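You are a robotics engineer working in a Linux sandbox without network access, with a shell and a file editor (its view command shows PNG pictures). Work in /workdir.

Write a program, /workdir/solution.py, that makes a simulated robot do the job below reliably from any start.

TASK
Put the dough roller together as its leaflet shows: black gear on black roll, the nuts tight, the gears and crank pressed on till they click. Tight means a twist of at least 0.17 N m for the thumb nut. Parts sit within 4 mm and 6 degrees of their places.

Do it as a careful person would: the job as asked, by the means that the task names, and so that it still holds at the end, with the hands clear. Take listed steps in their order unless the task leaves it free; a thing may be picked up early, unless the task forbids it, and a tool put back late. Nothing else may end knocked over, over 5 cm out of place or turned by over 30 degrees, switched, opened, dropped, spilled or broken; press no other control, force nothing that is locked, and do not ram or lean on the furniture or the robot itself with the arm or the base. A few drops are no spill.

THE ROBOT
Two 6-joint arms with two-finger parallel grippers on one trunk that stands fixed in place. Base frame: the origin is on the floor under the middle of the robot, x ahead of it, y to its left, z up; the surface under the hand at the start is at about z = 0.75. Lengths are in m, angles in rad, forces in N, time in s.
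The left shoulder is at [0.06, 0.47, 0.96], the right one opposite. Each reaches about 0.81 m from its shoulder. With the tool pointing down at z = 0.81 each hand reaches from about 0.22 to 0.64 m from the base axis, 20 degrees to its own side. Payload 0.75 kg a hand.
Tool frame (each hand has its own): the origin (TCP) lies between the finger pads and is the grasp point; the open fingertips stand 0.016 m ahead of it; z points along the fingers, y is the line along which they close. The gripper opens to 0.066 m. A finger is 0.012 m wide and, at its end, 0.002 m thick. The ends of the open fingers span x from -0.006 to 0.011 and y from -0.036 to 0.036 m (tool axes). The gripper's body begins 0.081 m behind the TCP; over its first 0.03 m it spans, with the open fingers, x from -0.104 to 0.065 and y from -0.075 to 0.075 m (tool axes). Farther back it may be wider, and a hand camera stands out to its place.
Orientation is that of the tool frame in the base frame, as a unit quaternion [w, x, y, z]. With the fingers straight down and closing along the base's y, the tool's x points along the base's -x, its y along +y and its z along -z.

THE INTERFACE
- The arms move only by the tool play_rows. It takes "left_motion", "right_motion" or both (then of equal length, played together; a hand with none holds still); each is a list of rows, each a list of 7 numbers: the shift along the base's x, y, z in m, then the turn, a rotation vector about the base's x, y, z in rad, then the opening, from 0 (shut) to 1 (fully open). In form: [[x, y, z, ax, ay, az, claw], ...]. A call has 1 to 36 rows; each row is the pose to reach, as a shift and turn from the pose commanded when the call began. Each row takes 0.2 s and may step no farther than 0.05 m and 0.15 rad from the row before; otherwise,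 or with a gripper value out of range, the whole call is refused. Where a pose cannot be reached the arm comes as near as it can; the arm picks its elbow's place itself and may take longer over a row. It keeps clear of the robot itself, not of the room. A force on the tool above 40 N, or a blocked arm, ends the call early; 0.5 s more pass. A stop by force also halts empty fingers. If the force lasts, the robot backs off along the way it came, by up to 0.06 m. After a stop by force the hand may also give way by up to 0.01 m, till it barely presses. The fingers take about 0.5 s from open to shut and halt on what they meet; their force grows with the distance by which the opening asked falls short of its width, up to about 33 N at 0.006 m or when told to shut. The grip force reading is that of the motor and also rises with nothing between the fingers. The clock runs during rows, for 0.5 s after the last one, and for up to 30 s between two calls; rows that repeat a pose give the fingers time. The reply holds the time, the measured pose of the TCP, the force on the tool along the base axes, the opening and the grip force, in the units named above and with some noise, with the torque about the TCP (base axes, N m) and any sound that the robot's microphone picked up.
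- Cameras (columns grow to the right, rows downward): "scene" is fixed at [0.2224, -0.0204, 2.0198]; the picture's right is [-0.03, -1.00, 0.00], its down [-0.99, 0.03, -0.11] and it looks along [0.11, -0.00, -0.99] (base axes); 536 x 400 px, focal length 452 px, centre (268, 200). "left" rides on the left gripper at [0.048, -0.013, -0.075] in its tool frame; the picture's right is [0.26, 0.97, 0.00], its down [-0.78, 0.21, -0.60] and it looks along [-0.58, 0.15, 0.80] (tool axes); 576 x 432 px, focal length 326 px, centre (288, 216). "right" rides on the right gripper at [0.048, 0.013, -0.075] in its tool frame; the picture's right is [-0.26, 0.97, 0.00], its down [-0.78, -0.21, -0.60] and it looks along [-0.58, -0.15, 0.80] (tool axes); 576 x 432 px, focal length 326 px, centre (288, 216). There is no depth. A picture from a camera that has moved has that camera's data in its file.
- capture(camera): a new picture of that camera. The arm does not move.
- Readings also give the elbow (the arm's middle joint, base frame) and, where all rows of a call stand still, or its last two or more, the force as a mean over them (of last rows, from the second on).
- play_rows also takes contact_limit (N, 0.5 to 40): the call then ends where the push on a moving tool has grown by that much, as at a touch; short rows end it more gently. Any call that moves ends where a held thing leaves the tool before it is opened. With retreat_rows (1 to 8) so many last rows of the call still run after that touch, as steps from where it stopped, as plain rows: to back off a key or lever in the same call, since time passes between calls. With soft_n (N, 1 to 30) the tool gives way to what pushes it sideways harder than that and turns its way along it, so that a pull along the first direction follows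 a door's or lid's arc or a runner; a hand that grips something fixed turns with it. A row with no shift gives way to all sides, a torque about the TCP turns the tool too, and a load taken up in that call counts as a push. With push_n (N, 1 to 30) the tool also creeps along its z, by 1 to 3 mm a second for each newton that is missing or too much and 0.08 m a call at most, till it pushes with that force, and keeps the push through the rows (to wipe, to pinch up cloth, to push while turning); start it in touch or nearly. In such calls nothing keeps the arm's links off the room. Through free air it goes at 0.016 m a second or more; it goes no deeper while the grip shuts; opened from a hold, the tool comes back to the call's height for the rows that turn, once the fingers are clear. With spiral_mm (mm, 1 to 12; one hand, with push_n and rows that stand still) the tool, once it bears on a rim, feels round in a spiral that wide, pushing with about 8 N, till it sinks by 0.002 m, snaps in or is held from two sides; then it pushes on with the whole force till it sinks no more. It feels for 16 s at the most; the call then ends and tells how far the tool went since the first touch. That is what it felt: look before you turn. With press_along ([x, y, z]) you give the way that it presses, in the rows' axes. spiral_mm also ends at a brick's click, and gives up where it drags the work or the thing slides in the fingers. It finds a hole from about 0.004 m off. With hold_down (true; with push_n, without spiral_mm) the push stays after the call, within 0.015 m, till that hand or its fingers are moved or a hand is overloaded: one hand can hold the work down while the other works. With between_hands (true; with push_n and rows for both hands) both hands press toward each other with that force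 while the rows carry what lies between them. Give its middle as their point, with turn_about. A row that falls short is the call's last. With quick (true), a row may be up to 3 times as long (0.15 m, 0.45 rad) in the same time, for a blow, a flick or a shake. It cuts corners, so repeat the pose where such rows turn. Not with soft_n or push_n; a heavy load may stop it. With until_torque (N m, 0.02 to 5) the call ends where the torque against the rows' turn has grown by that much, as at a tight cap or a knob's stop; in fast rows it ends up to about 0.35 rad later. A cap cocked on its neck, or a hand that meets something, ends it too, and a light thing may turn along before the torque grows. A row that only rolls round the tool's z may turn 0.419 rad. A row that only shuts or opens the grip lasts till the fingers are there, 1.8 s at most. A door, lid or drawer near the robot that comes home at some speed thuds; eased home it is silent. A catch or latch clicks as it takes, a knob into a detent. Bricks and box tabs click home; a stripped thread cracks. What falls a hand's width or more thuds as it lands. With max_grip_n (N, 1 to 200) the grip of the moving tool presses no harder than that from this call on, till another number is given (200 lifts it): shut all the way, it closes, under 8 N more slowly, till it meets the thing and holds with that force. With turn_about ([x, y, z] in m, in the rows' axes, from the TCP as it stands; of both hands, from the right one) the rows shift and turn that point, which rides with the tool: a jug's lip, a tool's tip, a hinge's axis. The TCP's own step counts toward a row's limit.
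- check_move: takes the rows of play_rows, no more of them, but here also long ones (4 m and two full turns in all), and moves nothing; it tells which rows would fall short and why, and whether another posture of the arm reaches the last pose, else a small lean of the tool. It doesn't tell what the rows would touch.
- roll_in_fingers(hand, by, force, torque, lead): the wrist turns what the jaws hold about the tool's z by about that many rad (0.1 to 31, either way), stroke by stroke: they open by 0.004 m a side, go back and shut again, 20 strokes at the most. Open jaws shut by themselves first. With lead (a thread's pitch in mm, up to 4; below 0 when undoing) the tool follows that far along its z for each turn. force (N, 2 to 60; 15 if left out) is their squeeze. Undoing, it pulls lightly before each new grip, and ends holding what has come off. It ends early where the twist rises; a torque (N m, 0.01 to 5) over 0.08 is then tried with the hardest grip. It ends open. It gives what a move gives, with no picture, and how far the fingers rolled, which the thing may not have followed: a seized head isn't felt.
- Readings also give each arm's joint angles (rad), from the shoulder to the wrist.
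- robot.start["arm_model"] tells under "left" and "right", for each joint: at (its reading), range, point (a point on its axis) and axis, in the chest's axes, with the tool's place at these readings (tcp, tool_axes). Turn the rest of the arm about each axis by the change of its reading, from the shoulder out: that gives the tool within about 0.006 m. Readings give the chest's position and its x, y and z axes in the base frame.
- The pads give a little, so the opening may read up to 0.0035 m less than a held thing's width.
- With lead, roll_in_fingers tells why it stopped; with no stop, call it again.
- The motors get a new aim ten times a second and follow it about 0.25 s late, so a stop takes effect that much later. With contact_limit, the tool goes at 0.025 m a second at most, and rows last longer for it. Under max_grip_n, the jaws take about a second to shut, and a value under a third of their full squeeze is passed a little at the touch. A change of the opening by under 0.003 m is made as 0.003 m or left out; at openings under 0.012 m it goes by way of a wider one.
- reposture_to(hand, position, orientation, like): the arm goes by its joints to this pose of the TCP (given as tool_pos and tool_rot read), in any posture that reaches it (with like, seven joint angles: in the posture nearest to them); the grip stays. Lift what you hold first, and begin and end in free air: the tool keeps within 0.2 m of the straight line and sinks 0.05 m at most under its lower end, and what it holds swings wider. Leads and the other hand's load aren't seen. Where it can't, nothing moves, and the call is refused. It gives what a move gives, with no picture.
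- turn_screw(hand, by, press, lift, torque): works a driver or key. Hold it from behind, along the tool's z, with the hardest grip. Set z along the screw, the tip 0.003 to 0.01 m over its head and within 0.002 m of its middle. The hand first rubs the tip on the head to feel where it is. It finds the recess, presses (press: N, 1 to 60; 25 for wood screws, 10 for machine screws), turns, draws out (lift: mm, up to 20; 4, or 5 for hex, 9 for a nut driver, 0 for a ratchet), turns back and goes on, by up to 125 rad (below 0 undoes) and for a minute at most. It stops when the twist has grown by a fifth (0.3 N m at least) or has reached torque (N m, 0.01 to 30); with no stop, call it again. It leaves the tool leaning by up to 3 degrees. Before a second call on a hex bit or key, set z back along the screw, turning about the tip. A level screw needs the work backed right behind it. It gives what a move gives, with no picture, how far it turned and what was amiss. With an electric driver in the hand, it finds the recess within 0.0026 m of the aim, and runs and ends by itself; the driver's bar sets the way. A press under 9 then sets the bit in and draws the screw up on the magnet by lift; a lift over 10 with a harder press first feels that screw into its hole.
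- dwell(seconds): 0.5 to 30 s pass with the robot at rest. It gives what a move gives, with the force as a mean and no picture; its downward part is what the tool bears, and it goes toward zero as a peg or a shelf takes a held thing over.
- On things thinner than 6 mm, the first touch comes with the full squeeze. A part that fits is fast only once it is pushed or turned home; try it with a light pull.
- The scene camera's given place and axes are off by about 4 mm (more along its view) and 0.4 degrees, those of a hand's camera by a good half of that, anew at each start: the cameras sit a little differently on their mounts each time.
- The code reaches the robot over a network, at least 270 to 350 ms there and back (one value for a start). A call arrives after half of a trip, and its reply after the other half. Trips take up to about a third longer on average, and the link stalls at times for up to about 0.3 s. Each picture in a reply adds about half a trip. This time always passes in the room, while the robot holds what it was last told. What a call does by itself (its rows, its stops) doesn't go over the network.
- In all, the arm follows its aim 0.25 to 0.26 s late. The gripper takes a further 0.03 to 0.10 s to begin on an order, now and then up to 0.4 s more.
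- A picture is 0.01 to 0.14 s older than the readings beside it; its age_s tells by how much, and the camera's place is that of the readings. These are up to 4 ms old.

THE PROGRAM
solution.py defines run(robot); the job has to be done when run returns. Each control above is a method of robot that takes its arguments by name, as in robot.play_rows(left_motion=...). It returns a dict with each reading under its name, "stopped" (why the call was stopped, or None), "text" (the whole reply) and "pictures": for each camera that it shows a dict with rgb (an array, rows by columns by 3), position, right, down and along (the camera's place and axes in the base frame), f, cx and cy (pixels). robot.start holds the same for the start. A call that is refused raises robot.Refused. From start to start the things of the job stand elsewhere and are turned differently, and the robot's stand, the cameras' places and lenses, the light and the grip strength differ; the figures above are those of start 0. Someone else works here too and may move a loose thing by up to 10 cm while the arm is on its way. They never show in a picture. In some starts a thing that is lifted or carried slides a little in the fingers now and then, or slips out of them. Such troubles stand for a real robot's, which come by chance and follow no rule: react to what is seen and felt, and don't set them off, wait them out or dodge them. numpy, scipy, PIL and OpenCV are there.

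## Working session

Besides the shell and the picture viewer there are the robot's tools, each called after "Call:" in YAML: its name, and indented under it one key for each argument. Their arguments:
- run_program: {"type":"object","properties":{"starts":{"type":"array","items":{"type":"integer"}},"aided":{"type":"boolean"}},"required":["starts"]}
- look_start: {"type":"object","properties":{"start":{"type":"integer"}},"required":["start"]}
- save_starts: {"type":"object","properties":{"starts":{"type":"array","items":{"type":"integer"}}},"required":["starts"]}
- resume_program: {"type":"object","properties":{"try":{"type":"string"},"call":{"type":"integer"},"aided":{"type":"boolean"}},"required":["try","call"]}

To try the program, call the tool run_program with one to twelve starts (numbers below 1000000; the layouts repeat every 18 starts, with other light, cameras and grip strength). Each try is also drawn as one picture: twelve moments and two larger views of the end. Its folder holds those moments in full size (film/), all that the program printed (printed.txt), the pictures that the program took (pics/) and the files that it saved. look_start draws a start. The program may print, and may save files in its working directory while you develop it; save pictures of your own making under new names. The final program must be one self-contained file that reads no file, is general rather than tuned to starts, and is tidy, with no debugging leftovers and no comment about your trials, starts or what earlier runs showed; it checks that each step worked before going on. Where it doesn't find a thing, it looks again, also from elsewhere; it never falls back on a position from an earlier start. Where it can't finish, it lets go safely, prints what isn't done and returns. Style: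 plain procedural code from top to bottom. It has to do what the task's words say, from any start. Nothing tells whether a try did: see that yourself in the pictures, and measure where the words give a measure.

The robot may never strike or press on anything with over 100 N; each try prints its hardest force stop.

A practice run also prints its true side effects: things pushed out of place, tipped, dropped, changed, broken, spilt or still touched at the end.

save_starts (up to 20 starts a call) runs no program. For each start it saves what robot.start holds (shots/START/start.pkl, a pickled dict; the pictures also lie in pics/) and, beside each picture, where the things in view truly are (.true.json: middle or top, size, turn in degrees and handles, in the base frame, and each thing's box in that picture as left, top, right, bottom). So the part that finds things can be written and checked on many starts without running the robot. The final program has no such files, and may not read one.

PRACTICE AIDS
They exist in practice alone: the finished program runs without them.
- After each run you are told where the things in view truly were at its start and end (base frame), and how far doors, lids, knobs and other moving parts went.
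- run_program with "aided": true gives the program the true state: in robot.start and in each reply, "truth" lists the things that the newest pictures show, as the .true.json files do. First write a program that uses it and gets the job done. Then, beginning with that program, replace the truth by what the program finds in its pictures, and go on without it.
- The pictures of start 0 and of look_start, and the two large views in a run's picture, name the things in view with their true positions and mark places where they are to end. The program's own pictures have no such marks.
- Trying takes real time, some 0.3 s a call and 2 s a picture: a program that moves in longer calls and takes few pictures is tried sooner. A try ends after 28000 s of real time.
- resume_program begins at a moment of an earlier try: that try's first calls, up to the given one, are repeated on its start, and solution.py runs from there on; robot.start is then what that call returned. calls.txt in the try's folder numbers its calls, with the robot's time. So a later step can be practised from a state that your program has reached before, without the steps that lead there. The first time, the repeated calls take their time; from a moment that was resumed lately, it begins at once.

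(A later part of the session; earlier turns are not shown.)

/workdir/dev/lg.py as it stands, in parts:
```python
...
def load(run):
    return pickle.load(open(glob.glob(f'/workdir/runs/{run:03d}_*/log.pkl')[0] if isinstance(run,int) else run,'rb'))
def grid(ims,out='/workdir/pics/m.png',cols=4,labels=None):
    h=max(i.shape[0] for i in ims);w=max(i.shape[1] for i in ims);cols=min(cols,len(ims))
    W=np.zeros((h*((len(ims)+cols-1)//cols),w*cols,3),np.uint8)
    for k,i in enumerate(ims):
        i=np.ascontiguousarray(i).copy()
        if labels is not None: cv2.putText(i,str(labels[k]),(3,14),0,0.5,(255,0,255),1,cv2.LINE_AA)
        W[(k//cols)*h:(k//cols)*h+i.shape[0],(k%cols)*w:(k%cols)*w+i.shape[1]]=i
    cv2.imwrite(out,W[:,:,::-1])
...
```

```bash
cd /workdir; cat dev/mfit.py dev/lg.py; cat dev/g5.py; cat dev/g4.py | head -40; cat dev/s1.py; cat dev/f5.py
```

```text
# dev tool: fit parametric models + per-view poses to pictures
import sys; sys.path.insert(0,'/workdir/dev')
exec(open('/workdir/src/10_geom.py').read())
from lg import *
np.set_printoptions(precision=2,suppress=True,linewidth=160)
def ortho(M):
    u,_,vt=np.linalg.svd(M);return u@vt
def mkview(l):
    p=l['pic'];v=dict(rgb=p['rgb'],f=p['f'],c=np.array([p['cx'],p['cy']])-0.5,cam=l['cam'],l=l)
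    v['T']=pose(p['position'],ortho(np.array([p['right'],p['down'],p['along']]).T))
    v['img']=cv2.GaussianBlur(np.sqrt(p['rgb'].astype(np.float32)+8)*16,(0,0),0.7)
    m=np.zeros(p['rgb'].shape[:2],np.uint8)
    if l['cam']!='scene' and l['read'][l['cam']+'_gripper_width']>0.06:
        for poly in ([(0,135),(192,116),(193,160),(35,432),(0,432)],[(398,170),(576,270),(576,432),(425,432),(380,200)]):
            poly=np.array(poly)
            if l['cam']=='right': poly[:,0]=576-poly[:,0]
            cv2.fillPoly(m,[poly],1)
        m=cv2.dilate(m,np.ones((17,17),np.uint8))
    v['mask']=m
    return v
def proj(v,Pc): return Pc[...,:2]/np.maximum(Pc[...,2:],1e-3)*v['f']+v['c']
def samples(v,sh,M):
    # M: object in camera
    idx,out=visible_edges(sh,inv(M)[:3,3])
    Pc=apply(M,sh['edge'][idx]);uv=proj(v,Pc)
    t=unit(proj(v,Pc+sh['tangent'][idx]@M[:3,:3].T*1e-4)-uv);n=np.c_[-t[:,1],t[:,0]]
    H,W=v['mask'].shape
    ok=(uv[:,0]>3)&(uv[:,0]<W-4)&(uv[:,1]>3)&(uv[:,1]<H-4)&(Pc[:,2]>0.02)
    ok[ok]=v['mask'][uv[ok,1].astype(int),uv[ok,0].astype(int)]==0
    return idx[ok],Pc[ok],uv[ok],t[ok],n[ok]
def profile(v,uv,t,n,R):
    s=np.arange(-R-1,R+1.01,0.5)
    acc=0
    for k in (-2,-1,0,1,2):
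        g=(uv[:,None]+n[:,None]*s[None,:,None]+t[:,None]*k).astype(np.float32)
        acc=acc+cv2.remap(v['img'],g[...,0],g[...,1],cv2.INTER_LINEAR,borderMode=cv2.BORDER_REPLICATE)
    g=norm(acc[:,2:]-acc[:,:-2])/5/1.73
    return s[1:-1],g
def match(v,uv,t,n,R):
    s,g=profile(v,uv,t,n,R)
    pk=(g[:,1:-1]>=g[:,2:])&(g[:,1:-1]>g[:,:-2])
    w=np.where(pk,g[:,1:-1]**2/(g[:,1:-1]**2+3**2),0)
    k=np.argmax(w*np.exp(-0.5*(s[1:-1]/(R*0.6))**2),1);i=np.arange(len(k))
    a,b,c=g[i,k],g[i,k+1],g[i,k+2]
    d=s[k+1]+0.5*np.clip(0.5*(a-c)/np.minimum(a-2*b+c,-1e-6),-1,1)
    return d,w[i,k]
def jac(v,Pc,n,about):
    a=np.c_[n,-np.sum(n*Pc[:,:2],1)/Pc[:,2]]*(v['f']/Pc[:,2:])
    return a,np.c_[a,np.cross(Pc-about,a)]
def coarse(v,sh,M,rng=45,rolls=(-5,-2.5,0,2.5,5),scales=(0.97,1,1.03)):
    gx=cv2.Sobel(v['img'],-1,1,0)/8;gy=cv2.Sobel(v['img'],-1,0,1)/8
    maps=[]
    for a in np.arange(8)*np.pi/8:
        g=norm(gx*np.cos(a)+gy*np.sin(a))/1.73;o=norm(-gx*np.sin(a)+gy*np.cos(a))/1.73
        g=np.maximum(g-1.5*o,0);g=g*g/(g*g+9)*(v['mask']==0)
        g=cv2.GaussianBlur(cv2.dilate(g.astype('f4'),np.ones((3,3))),(0,0),1.5)
        maps.append(np.pad(g-cv2.blur(g,(25,25))*0.7,rng+1))
    best=(-1e9,)
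    o=apply(M,sh['middle'])
    for r in rolls:
      for s in scales:
        M2=nudged(M,np.r_[o*(s-1),unit(o)*np.radians(r)],o)
        idx,Pc,uv,t,n=samples(v,sh,M2)
        if len(idx)<10: return M
        b=np.round(np.arctan2(n[:,1],n[:,0])/(np.pi/8)).astype(int)%8
        acc=0
        for (x,y),k in list(zip(np.round(uv).astype(int)+1,b))[::max(1,len(b)//400)]:
            acc=acc+maps[k][y:y+2*rng+1,x:x+2*rng+1]
        acc=acc/len(b[::max(1,len(b)//400)])
        y,x=np.unravel_index(acc.argmax(),acc.shape)
        if acc.max()>best[0]: best=(acc.max(),M2,x-rng,y-rng)
    _,M2,dx,dy=best
    u=proj(v,o);a=unit(np.r_[(u-v['c'])/v['f'],1]);b=unit(np.r_[(u+[dx,dy]-v['c'])/v['f'],1])
    return nudged(M2,np.r_[0,0,0,np.cross(a,b)],np.zeros(3))
def refine(v,sh,M,Rs=(8,6,5,4,3,2,2),sig=(0.01,0.05)):
    M0=M.copy();P=np.diag([sig[0]**-2]*3+[sig[1]**-2]*3)
    for R in Rs:
        idx,Pc,uv,t,n=samples(v,sh,M)
        if len(idx)<10: return M,0
        d,w=match(v,uv,t,n,R);a,J=jac(v,Pc,n,M[:3,3]);x=np.zeros(6)
        for k in range(5):
            ww=w/(1+((d-J@x)/(R*(0.5 if k<2 else 0.25)))**2)**2*0.2
            x=np.linalg.solve((J.T*ww)@J+P,(J.T*ww)@d-P@difference(M,M0))
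        M=nudged(M,x)
    return M,np.mean(w*np.exp(-0.5*(d/0.7)**2))
def fitparams(views,Ms,build,par,free,Rs=(5,4,3,2,2),sig=(0.01,0.05),ps=1.5):
    par=dict(par);Ms=[m.copy() for m in Ms];M0=[m.copy() for m in Ms];p0=np.array([par[k] for k in free],float)
    for R in Rs:
        sol,holes,sp=build(par);sh=make_shape(sol,sp,holes)
        def pos(sol,holes):
            out=sh['edge'].copy()
            for i,s in enumerate(sol):
                m=sh['source'][:,0]==i;c=s.reshape(-1,3);q=sh['source'][m]
                out[m]=c[q[:,1].astype(int)]*(1-q[:,3:])+c[q[:,2].astype(int)]*q[:,3:]
            if len(holes): out[sh['source'][:,0]<0]=np.vstack([rod(h[0],h[1],h[2],h[2],h[3],sides=max(10,int(9*h0[1]/sp)))[0] for h,h0 in zip(holes,holes0)])
            return out
        holes0=holes
        D=np.stack([(pos(*build({**par,k:par[k]+0.01})[:2])-sh['edge'])/0.01 for k in free],-1)
        rows=[]
        for v,M in zip(views,Ms):
            idx,Pc,uv,t,n=samples(v,sh,M);d,w=match(v,uv,t,n,R);a,J=jac(v,Pc,n,M[:3,3])
            rows.append((np.c_[np.einsum('nj,njk->nk',a@M[:3,:3],D[idx]),J],d,w))
        K=len(free);x=np.zeros(K+6*len(views))
        pr=np.r_[[ps**-2]*K,([sig[0]**-2]*3+[sig[1]**-2]*3)*len(views)]
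        e=np.r_[np.array([par[k] for k in free])-p0,np.concatenate([difference(a,b) for a,b in zip(Ms,M0)])]
        for it in range(5):
            H=np.diag(pr);g=-pr*e
            for i,(J,d,w) in enumerate(rows):
                ix=np.r_[np.arange(K),K+6*i+np.arange(6)]
                ww=w/(1+((d-J@x[ix])/(R*(0.5 if it<2 else 0.3)))**2)**2*0.3
                H[np.ix_(ix,ix)]+=(J.T*ww)@J;g[ix]+=(J.T*ww)@d
            x=np.linalg.solve(H,g)
        for k,dx in zip(free,x): par[k]+=dx
        Ms=[nudged(M,x[K+6*i:K+6*i+6]) for i,M in enumerate(Ms)]
    sd=np.sqrt(np.diag(np.linalg.inv(H)))[:K]
    print(' '.join(f'{k}={par[k]:.2f}({s:.2f})' for k,s in zip(free,sd)))
    return par,Ms
def overlay(v,items,sc=2,size=None,centre=None,col=(255,0,255)):
    if centre is None: centre=proj(v,apply(items[0][1],items[0][0]['middle']))
    size=size or (576,432)
    o=np.array(centre)-np.array(size)/2
    A=np.array([[sc,0,-o[0]*sc],[0,sc,-o[1]*sc]])
    im=cv2.warpAffine(v['rgb'],A,(int(size[0]*sc),int(size[1]*sc)),flags=cv2.INTER_CUBIC)
    im=(255*(im/255.)**0.75).astype(np.uint8)
    for sh,M in items:
        idx,Pc,uv,t,n=samples(v,sh,M)
        for p in (uv-o)*sc: cv2.circle(im,tuple(int(x) for x in np.round(p*16)),12,col,-1,cv2.LINE_AA,4)
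    return im
def tri(obs):
    A=np.zeros((3,3));b=np.zeros(3)
    for v,M,u in obs:
        C=inv(M);d=unit(C[:3,:3]@np.r_[(np.array(u)-v['c'])/v['f'],1]);Q=np.eye(3)-np.outer(d,d);A+=Q;b+=Q@C[:3,3]
    return np.linalg.solve(A,b)*1000
def ortho_view(v,M,axis,level,lo,hi,sc=8,step=5):
    # rectify the picture on an axis-aligned plane of the object, with a mm grid
    a=np.arange(lo[0],hi[0],1/sc);b=np.arange(hi[1],lo[1],-1/sc)
    G=np.stack(np.meshgrid(a,b),-1);P=np.insert(G,axis,level,axis=2)*MM
    uv=proj(v,apply(M,P)).astype('f4');im=cv2.remap(v['rgb'],uv[...,0],uv[...,1],cv2.INTER_CUBIC)
    im=(255*(im/255.)**0.65).astype(np.uint8)
    for x in np.arange(np.ceil(lo[0]/step)*step,hi[0],step):
        for y in np.arange(np.ceil(lo[1]/step)*step,hi[1],step): cv2.circle(im,(int((x-lo[0])*sc),int((hi[1]-y)*sc)),1,(255,0,255),-1)
        if x%(2*step)==0: cv2.putText(im,f'{x:.0f}',(int((x-lo[0])*sc)-8,im.shape[0]-3),0,0.4,(255,255,0),1,cv2.LINE_AA)
    for y in np.arange(np.ceil(lo[1]/step)*step,hi[1],step):
        if y%(2*step)==0: cv2.putText(im,f'{y:.0f}',(1,int((hi[1]-y)*sc)+4),0,0.4,(255,255,0),1,cv2.LINE_AA)
    return im
import pickle,sys,numpy as np,cv2,glob
def load(run):
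    return pickle.load(open(glob.glob(f'/workdir/runs/{run:03d}_*/log.pkl')[0] if isinstance(run,int) else run,'rb'))
def grid(ims,out='/workdir/pics/m.png',cols=4,labels=None):
    h=max(i.shape[0] for i in ims);w=max(i.shape[1] for i in ims);cols=min(cols,len(ims))
    W=np.zeros((h*((len(ims)+cols-1)//cols),w*cols,3),np.uint8)
    for k,i in enumerate(ims):
        i=np.ascontiguousarray(i).copy()
        if labels is not None: cv2.putText(i,str(labels[k]),(3,14),0,0.5,(255,0,255),1,cv2.LINE_AA)
        W[(k//cols)*h:(k//cols)*h+i.shape[0],(k%cols)*w:(k%cols)*w+i.shape[1]]=i
    cv2.imwrite(out,W[:,:,::-1])
if __name__=='__main__':
    L=load(int(sys.argv[1]));tag=sys.argv[2];sc=float(sys.argv[3]);cols=int(sys.argv[4]);b=list(map(int,sys.argv[5:9])) or [0,0,576,432]
    idx=[i for i,l in enumerate(L) if l['tag']==tag] if not tag[0].isdigit() else list(map(int,tag.split(',')))
    grid([cv2.resize(L[i]['pic']['rgb'][b[1]:b[3],b[0]:b[2]],None,fx=sc,fy=sc,interpolation=cv2.INTER_CUBIC if sc>1 else cv2.INTER_AREA) for i in idx],cols=cols,labels=idx)
exec(open('dev/g4.py').read().split('par=dict')[0])
par=dict(a0=-20,b0=17.5,c0=4.5,d0=23,a1=-1.6,b1=8.2,c1=0,d1=1.6,z=16.5)
def build(p,o=33):
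    g=type('P',(),p);r=lambda a,b,c,d:[(a,o+c),(b,o+c),(b,o+d),(a,o+d)]
    return mirrored([prism(2,r(g.a0,g.b0,g.c0,g.d0),-30,g.z,r(g.a1,g.b1,g.c1,g.d1))],1),[],1
def fit(v,sh,M):
    return max([refine(v,sh,nudged(M,np.r_[d,0,0,0]),(10,6,4,3),(0.003,0.002)) for d in np.vstack([np.zeros(3),np.eye(3)[:2]*0.003,-np.eye(3)[:2]*0.003])],key=lambda r:r[1])[0]
for k in range(3):
    sh=make_shape(*build(par)[::2])
    Ms2=[fit(v,sh,M) for v,M in zip(V,Ms)] if k<2 else Ms2
    par,Ms2=fitparams(V,Ms2,build,par,[k for k in par if k!='c1'],Rs=(5,4,3,2),sig=(0.003,0.003),ps=3)
    D=np.array([difference(inv(a),inv(b)) for a,b in zip(Ms2,Ms)])*1000
    print(D[::2].mean(0),D[1::2].mean(0),D.std(0))
    m=D.mean(0)
    for kk in ('a0','b0','a1','b1'): par[kk]-=m[0]
    par['z']-=m[2]
    Ms2=[M@pose([m[0]*MM,0,m[2]*MM]) for M in Ms2]
print(par)
ims=[]
for i0,M in ((14,Ms2[6]),(19,Ms2[7])):
  print(difference(inv(M),MOUNT[L[i0]['cam']])*1000)
  for i in (i0,i0+2,i0+4):
    v=mkview(L[i]);v['mask'][:]=0;o=L[i]['read'][v['cam']+'_gripper_width']*500
    ims.append(overlay(v,[(make_shape(*build(par,o)[::2]),M)],2,(280,130),(288,190)))
grid(ims,cols=3)
__name__='x'
exec(open('dev/g1.py').read())
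MOUNT={h:pose([0.0476,-0.0128*s,-0.0745],ortho(np.array([[.2565*s,-.7754,-.577],[.9665,.2055*s,.1533*s],[0,-.597,.8022]]))) for h,s in (('left',1),('right',-1))}
V=[];Ms=[]
for n in range(18):
    s=pickle.load(open(f'shots/{n}/start.pkl','rb'))
    for h in ('left','right'):
        v=mkview(dict(pic=s['pictures'][h],cam='scene'));v['mask'][260:]=1;V.append(v);Ms.append(inv(MOUNT[h]))
def build(p):
    g=type('P',(),p);r=lambda a,b,c,d:[(a,33+c),(b,33+c),(b,33+d),(a,33+d)]
    return mirrored([prism(2,r(g.a0,g.b0,g.c0,g.d0),-35,g.z,r(g.a1,g.b1,g.c1,g.d1))],1),[],1
par=dict(a0=-24,b0=19,c0=2,d0=20,a1=-3,b1=7,c1=0,d1=1.5,z=16)
sh=make_shape(*build(par)[::2])
for k in range(3):
    Ms2=[refine(v,sh,M,(14,10,6,4,3),(0.002,0.003))[0] for v,M in zip(V,Ms)] if k==0 else Ms2
    par,Ms2=fitparams(V,Ms2,build,par,list(par),Rs=(10,8,5,4,3,2) if k==0 else (4,3,2),sig=(0.002,0.003),ps=3)
    D=np.array([difference(inv(a),inv(b)) for a,b in zip(Ms2,Ms)])*1000
    print(D[::2].mean(0),D[1::2].mean(0),D.std(0))
    m=D.mean(0)
    for kk in ('a0','b0','a1','b1'): par[kk]-=m[0]
    par['z']-=m[2]
    Ms2=[M@pose([m[0]*MM,0,m[2]*MM]) for M in Ms2]
    sh=make_shape(*build(par)[::2])
grid([overlay(V[i],[(sh,Ms2[i])],1.5,(576,260),(288,200)) for i in (0,1,6,9)],cols=2)
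exec(open('/workdir/dev/mfit.py').read())
def top(v,z=0.75,sc=500,lo=(0.0,-0.85),hi=(1.2,0.75)):
    x=np.arange(hi[0],lo[0],-1/sc);y=np.arange(hi[1],lo[1],-1/sc)
    P=np.stack([*np.meshgrid(x,y,indexing='ij'),np.full((len(x),len(y)),z)],-1)
    uv=proj(v,apply(inv(v['T']),P)).astype('f4');im=cv2.remap(v['rgb'],uv[...,0],uv[...,1],cv2.INTER_CUBIC)
    for a in np.arange(0,1.2,0.1):
        for b in np.arange(-0.8,0.75,0.1): cv2.circle(im,(int((hi[1]-b)*sc),int((hi[0]-a)*sc)),1 if abs(b)>0.01 and abs(a-0.5)>0.01 else 2,(255,0,255),-1)
    return im
if __name__=='__main__':
    grid([top(mkview(load(f'runs/011_start{n}/log.pkl')[1])) for n in (0,1,4,5)],cols=2,labels=(0,1,4,5))
exec(open('/workdir/dev/mfit.py').read());exec(open('/workdir/dev/kin.py').read())
L=load(5)[1:]+[l for l in load(6) if l['tag']=='cheek']
V=[mkview(l) for l in L]
_,Ms,xl,xr,W=pickle.load(open('dev/f3.pkl','rb'))
Ms=[M@pose([0,0,-0.0014]) for M in Ms]
par=dict(bx=125,by=75,bz=12,bc=1,c0=62.2,c1=78,cy=55,nz=66,ny=30.3,pz=92,sx=70.1,sy=44,sr=3,sz=114,ch=2,
 ry0=63.5,ry1=67.5,rx=40,rz=16,qx0=49,qx1=53,qy=50,qz=16,lx=108,ly0=33,ly1=37,lz=18,px0=86.7,px1=111,py=32.5,pt=26,ex0=116.4,ex1=119.5,ey=30,ez=16,
 k0=49.3,ky0=40.3,ky1=52.3,kz0=56.5,kz1=86,kz2=88,ks0=44,ks1=48.8,kx=56,kb=60)
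def build(p):
    g=type('P',(),p)
    R=lambda x,y:[(-x,-y),(x,-y),(x,y),(-x,y)]
    s=[box(-g.bx,g.bx,-g.by,g.by,g.bc,g.bz-g.bc),box(g.px0,g.px1,-g.py,g.py,g.bz,g.pt),box(g.ex0,g.ex1,-g.ey,g.ey,g.bz,g.ez),box(-g.bx+0.3,g.bx-0.3,-g.by+0.3,g.by-0.3,g.bz-g.bc,g.bz)]
    s+=mirrored([box(g.c0,g.c1,-g.cy,g.cy,g.bz,g.nz),box(g.qx0,g.qx1,-g.qy,g.qy,g.bz,g.qz)],0)
    s+=mirrored([box(-g.rx,g.rx,g.ry0,g.ry1,g.bz,g.rz),box(-g.lx,-g.c1,g.ly0,g.ly1,g.bz,g.lz)],1)
    s+=mirrored([prism(0,[(g.ny,g.nz),(g.cy,g.nz),(g.cy,g.pz),(g.ny+g.ch,g.pz),(g.ny,g.pz-g.ch)],g.c0,g.c1),rod(2,g.sr,g.pz,g.sz,(g.sx,g.sy)),
       box(g.kx,g.c0,g.ky0,g.ky1,g.kz0,g.kz1),
       prism(0,[(g.ky0,g.kz0),(g.ks0,g.kz0),(g.ks0,g.kz2-3),(g.ky0+1.5,g.kz2),(g.ky0,g.kz2)],g.k0,g.kx),
       prism(0,[(g.ky1,g.kz0),(g.ks1,g.kz0),(g.ks1,g.kz2-3),(g.ky1-1.5,g.kz2),(g.ky1,g.kz2)],g.k0,g.kx),box(g.k0,g.kx,g.ks0,g.ks1,g.kz0,g.kb)],0,1)
    return s,[],3
par,Ms=fitparams(V,Ms,build,par,[k for k in par if k not in('bx','pz','sr','sz')],Rs=(4,3,3,2,2),ps=1)
sh=make_shape(build(par)[0],3)
W=pose([0.452,0.04,0.75],turn(EZ*np.radians(-89)))
xl,xr,W2,r=fitkin(V,Ms,W)
print((xl/KSIG),(xr/KSIG),difference(W2,W)*1000,sep='\n')
print(np.c_[norm(r[:,:3])*0.5,np.degrees(norm(r[:,3:])*0.003)].mean(0))
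pickle.dump((par,Ms,xl,xr,W2),open('dev/f5.pkl','wb'))
ims=[ortho_view(V[20],Ms[20],1,-40,(-65,0),(-5,30),9,2.5),ortho_view(V[29],Ms[29],1,-32,(70,0),(130,30),9,2.5),ortho_view(V[30],Ms[30],1,-32,(70,0),(130,30),9,2.5),
ortho_view(V[19],Ms[19],2,12,(-125,-60),(-65,-30),9,2.5),ortho_view(V[23],Ms[23],2,12,(20,45),(80,75),9,2.5),ortho_view(V[18],Ms[18],0,-40,(20,0),(80,30),9,2.5)]
grid(ims,cols=3)
```

View /workdir/start0/pics/000_scene.png

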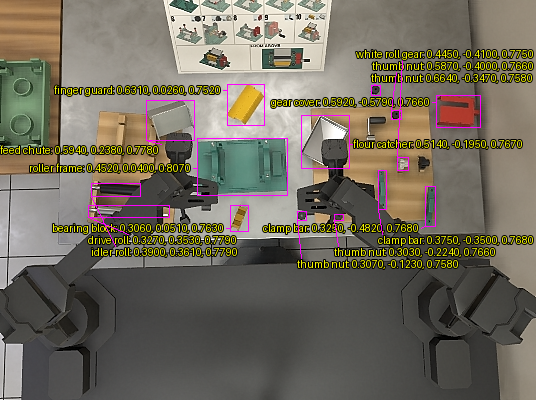

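View /workdir/pics/l1.png

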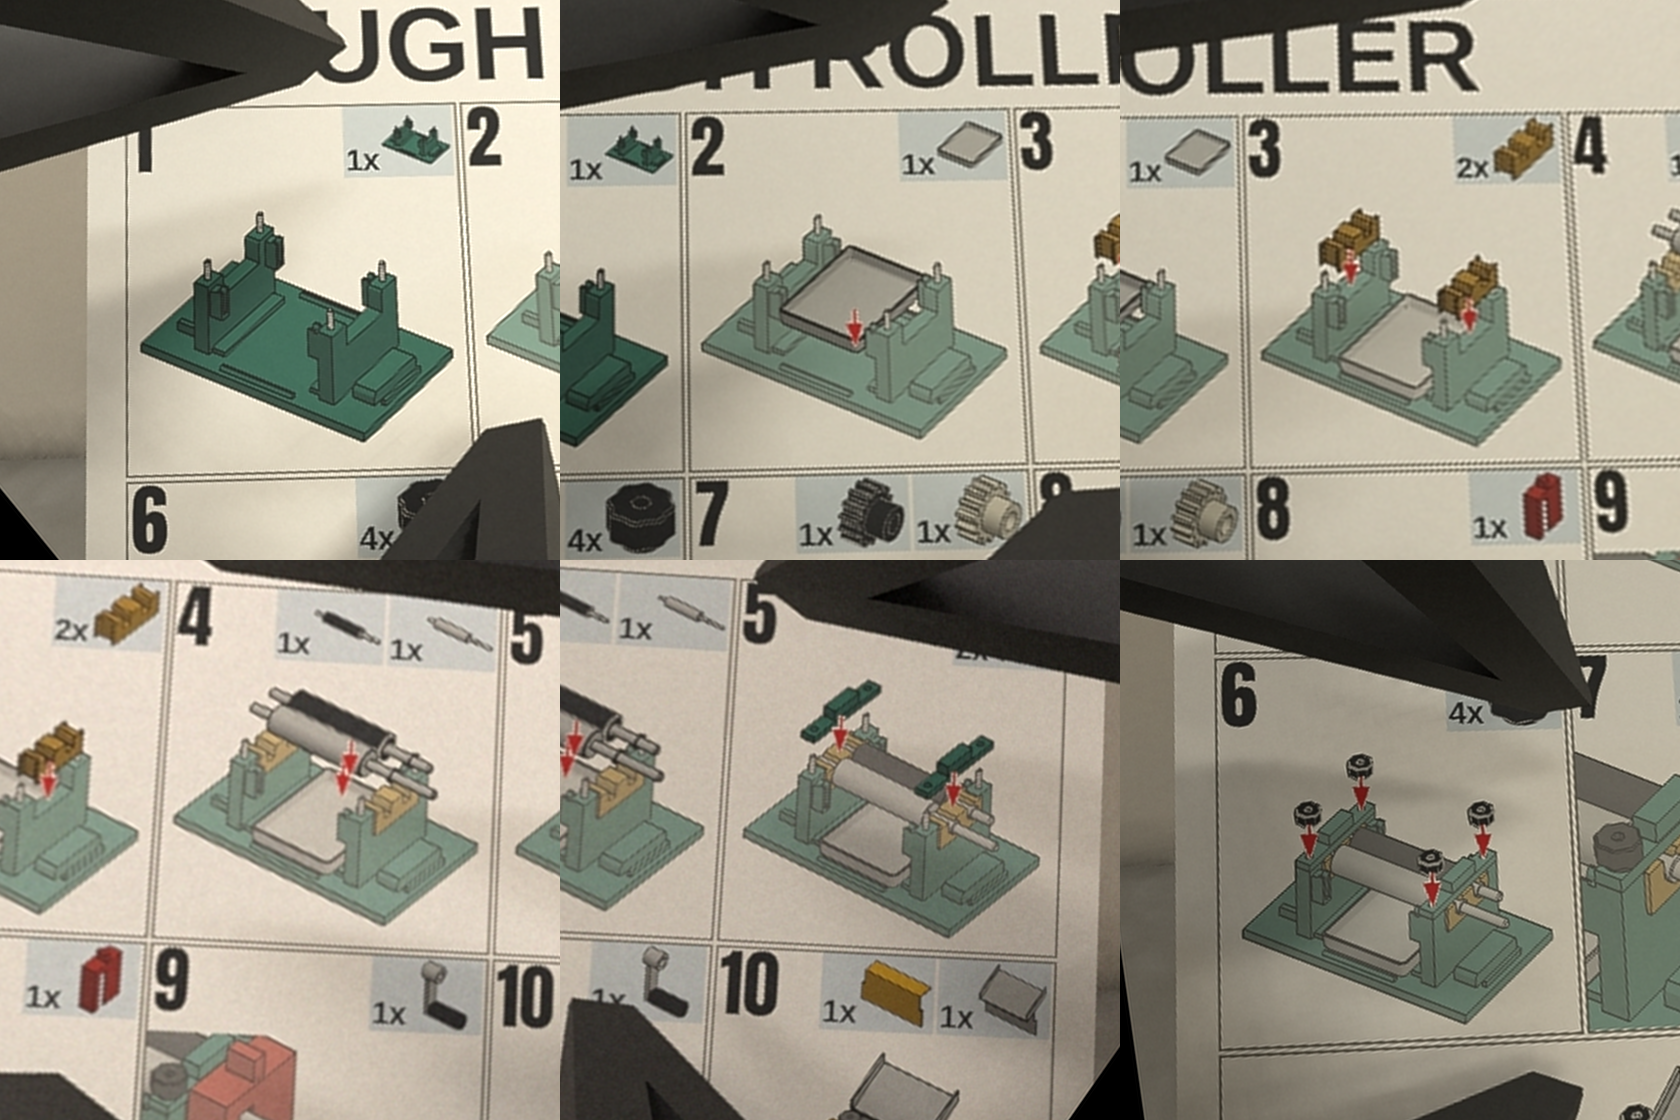

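View /workdir/pics/l2.png

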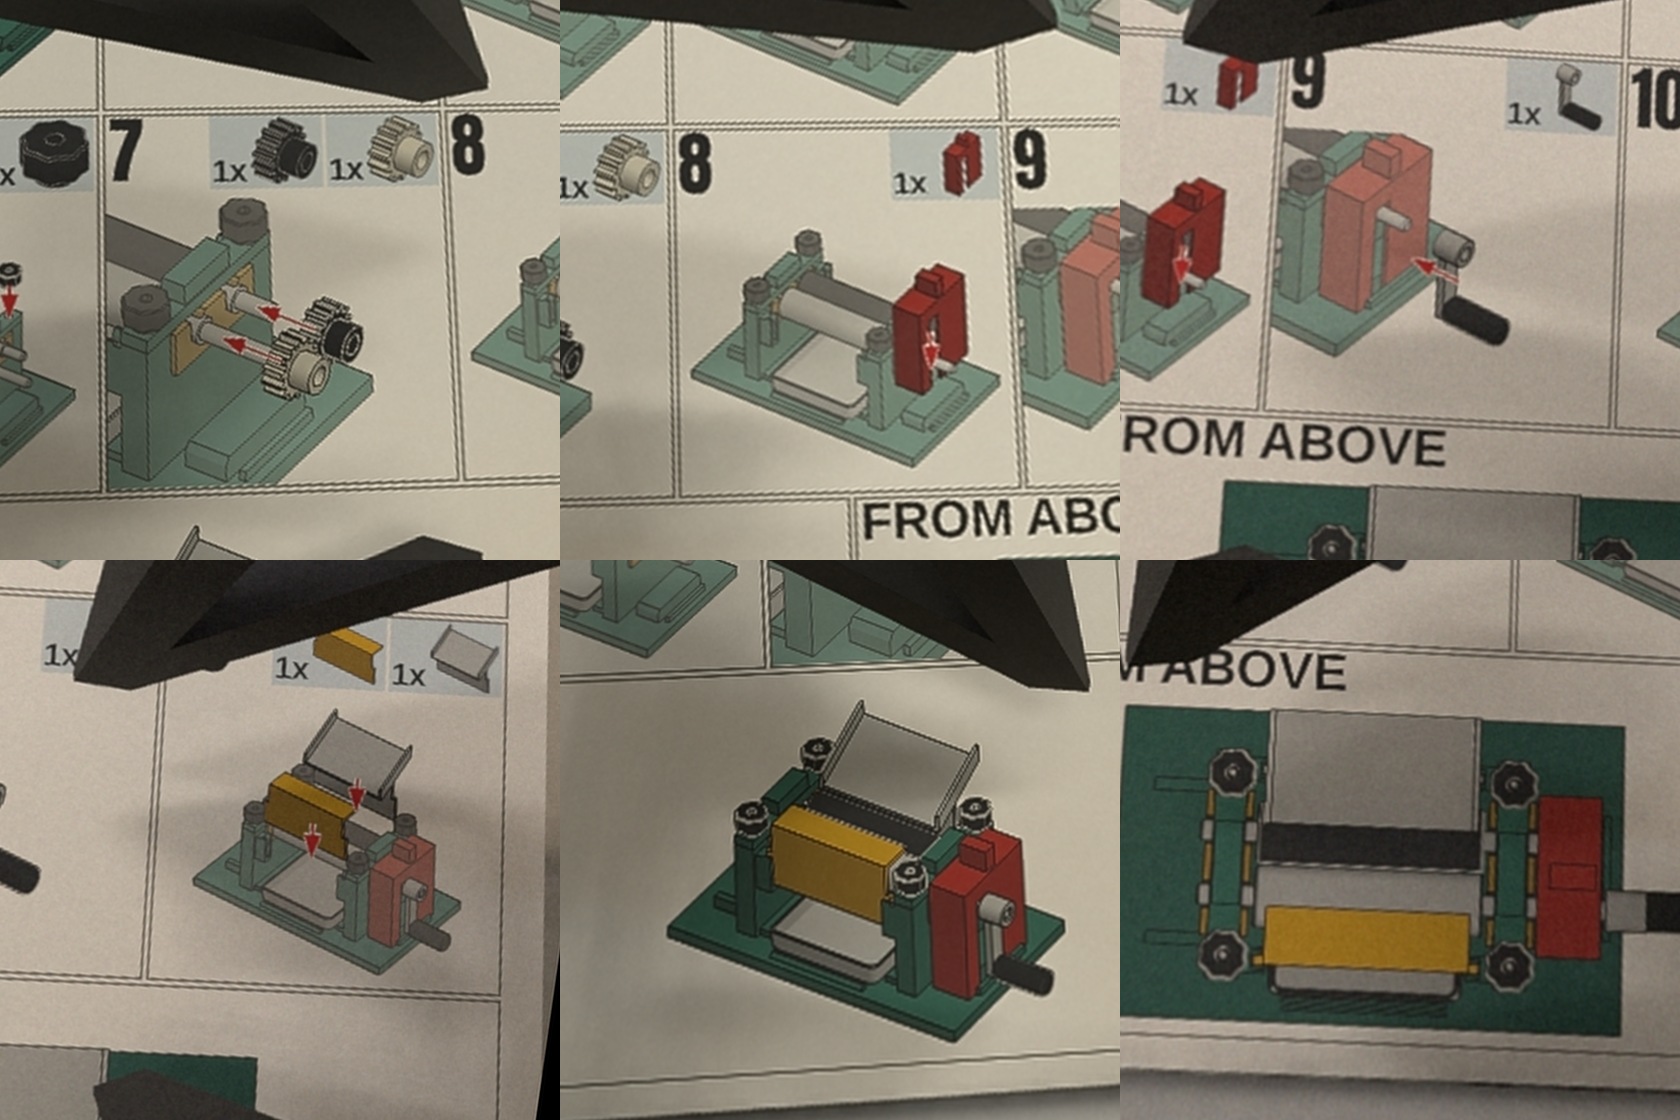

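```bash
cd /workdir; python3 - <<'E'
exec(open('dev/mfit.py').read())
L=load('runs/011_start5/log.pkl')
print([ (l['cam'][0],l['tag']) for l in L])
idx=[1]+[i for i,l in enumerate(L) if l['tag']=='survey']+[2]
grid([cv2.resize(L[i]['pic']['rgb'],(500,375),interpolation=cv2.INTER_AREA) for i in idx],cols=4,labels=idx)
for t in L[1]['truth']: print(t)
print(L[0]['start'].keys())
E
```

```text
[('s', 'start'), ('s', ''), ('l', 'frame'), ('l', 'frame'), ('l', 'frame'), ('l', 'frame'), ('l', 'frame'), ('l', 'frame'), ('l', 'survey'), ('l', 'survey'), ('l', 'survey'), ('l', 'survey'), ('r', 'frame'), ('r', 'frame'), ('r', 'frame'), ('r', 'frame'), ('r', 'frame'), ('r', 'frame'), ('r', 'survey'), ('r', 'survey'), ('r', 'survey'), ('r', 'survey'), ('r', 'survey'), ('r', 'survey')]
{'name': 'roller frame', 'centre': [0.522, -0.029, 0.807], 'size': [0.25, 0.15, 0.114], 'yaw': -84.0, 'tilt': 0, 'foot_top_z': [0.75, 0.864]}
{'name': 'flour catcher', 'centre': [0.722, -0.234, 0.764], 'size': [0.094, 0.124, 0.018], 'yaw': -175.0, 'tilt': 6, 'foot_top_z': [0.75, 0.779]}
{'name': 'finger guard', 'centre': [0.602, 0.377, 0.756], 'size': [0.11, 0.028, 0.056], 'yaw': -3.0, 'tilt': 73, 'foot_top_z': [0.734, 0.778]}
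{'name': 'feed chute', 'centre': [0.67, 0.274, 0.769], 'size': [0.11, 0.056, 0.087], 'yaw': -60.0, 'tilt': 74, 'foot_top_z': [0.73, 0.808]}
{'name': 'bearing block', 'centre': [0.36, 0.015, 0.763], 'size': [0.023, 0.07, 0.026], 'yaw': -136.0, 'tilt': 0, 'foot_top_z': [0.75, 0.776]}
{'name': 'clamp bar', 'centre': [0.322, -0.565, 0.76], 'size': [0.016, 0.11, 0.02], 'yaw': -6.0, 'tilt': 0, 'foot_top_z': [0.75, 0.77]}
{'name': 'bearing block', 'centre': [0.565, -0.516, 0.771], 'size': [0.023, 0.07, 0.026], 'yaw': 176.0, 'tilt': 0, 'foot_top_z': [0.758, 0.784]}
{'name': 'clamp bar', 'centre': [0.452, -0.371, 0.768], 'size': [0.016, 0.11, 0.02], 'yaw': -91.0, 'tilt': 0, 'foot_top_z': [0.758, 0.778]}
{'name': 'drive roll', 'centre': [0.368, 0.274, 0.779], 'size': [0.03, 0.03, 0.22], 'yaw': -179.0, 'tilt': 90, 'foot_top_z': [0.762, 0.796]}
{'name': 'idler roll', 'centre': [0.43, 0.289, 0.779], 'size': [0.03, 0.03, 0.192], 'yaw': -179.0, 'tilt': 90, 'foot_top_z': [0.762, 0.796]}
{'name': 'gear cover', 'centre': [0.491, -0.609, 0.806], 'size': [0.032, 0.078, 0.113], 'yaw': 89.0, 'tilt': 0, 'foot_top_z': [0.75, 0.863]}
{'name': 'thumb nut', 'centre': [0.432, -0.326, 0.766], 'size': [0.025, 0.025, 0.017], 'yaw': 14.0, 'tilt': 0, 'foot_top_z': [0.758, 0.775]}
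{'name': 'thumb nut', 'centre': [0.356, -0.275, 0.762], 'size': [0.025, 0.025, 0.017], 'yaw': -123.0, 'tilt': 42, 'foot_top_z': [0.744, 0.78]}
{'name': 'thumb nut', 'centre': [0.565, -0.448, 0.766], 'size': [0.025, 0.025, 0.017], 'yaw': -154.0, 'tilt': 0, 'foot_top_z': [0.758, 0.775]}
{'name': 'thumb nut', 'centre': [0.416, -0.566, 0.758], 'size': [0.025, 0.025, 0.017], 'yaw': 39.0, 'tilt': 0, 'foot_top_z': [0.75, 0.767]}
{'name': 'white roll gear', 'centre': [0.521, -0.432, 0.775], 'size': [0.03, 0.03, 0.024], 'yaw': 179.0, 'tilt': 90, 'foot_top_z': [0.76, 0.79]}
dict_keys(['stopped', 'text', 'clock', 'left_tool_pos', 'left_tool_rot', 'left_contact_force', 'left_torque', 'left_gripper_width', 'left_grasp_force', 'left_joint angles', 'left_elbow', 'right_tool_pos', 'right_tool_rot', 'right_contact_force', 'right_torque', 'right_gripper_width', 'right_grasp_force', 'right_joint angles', 'right_elbow', 'chest position', 'chest axes', 'truth', 'pictures'])
```

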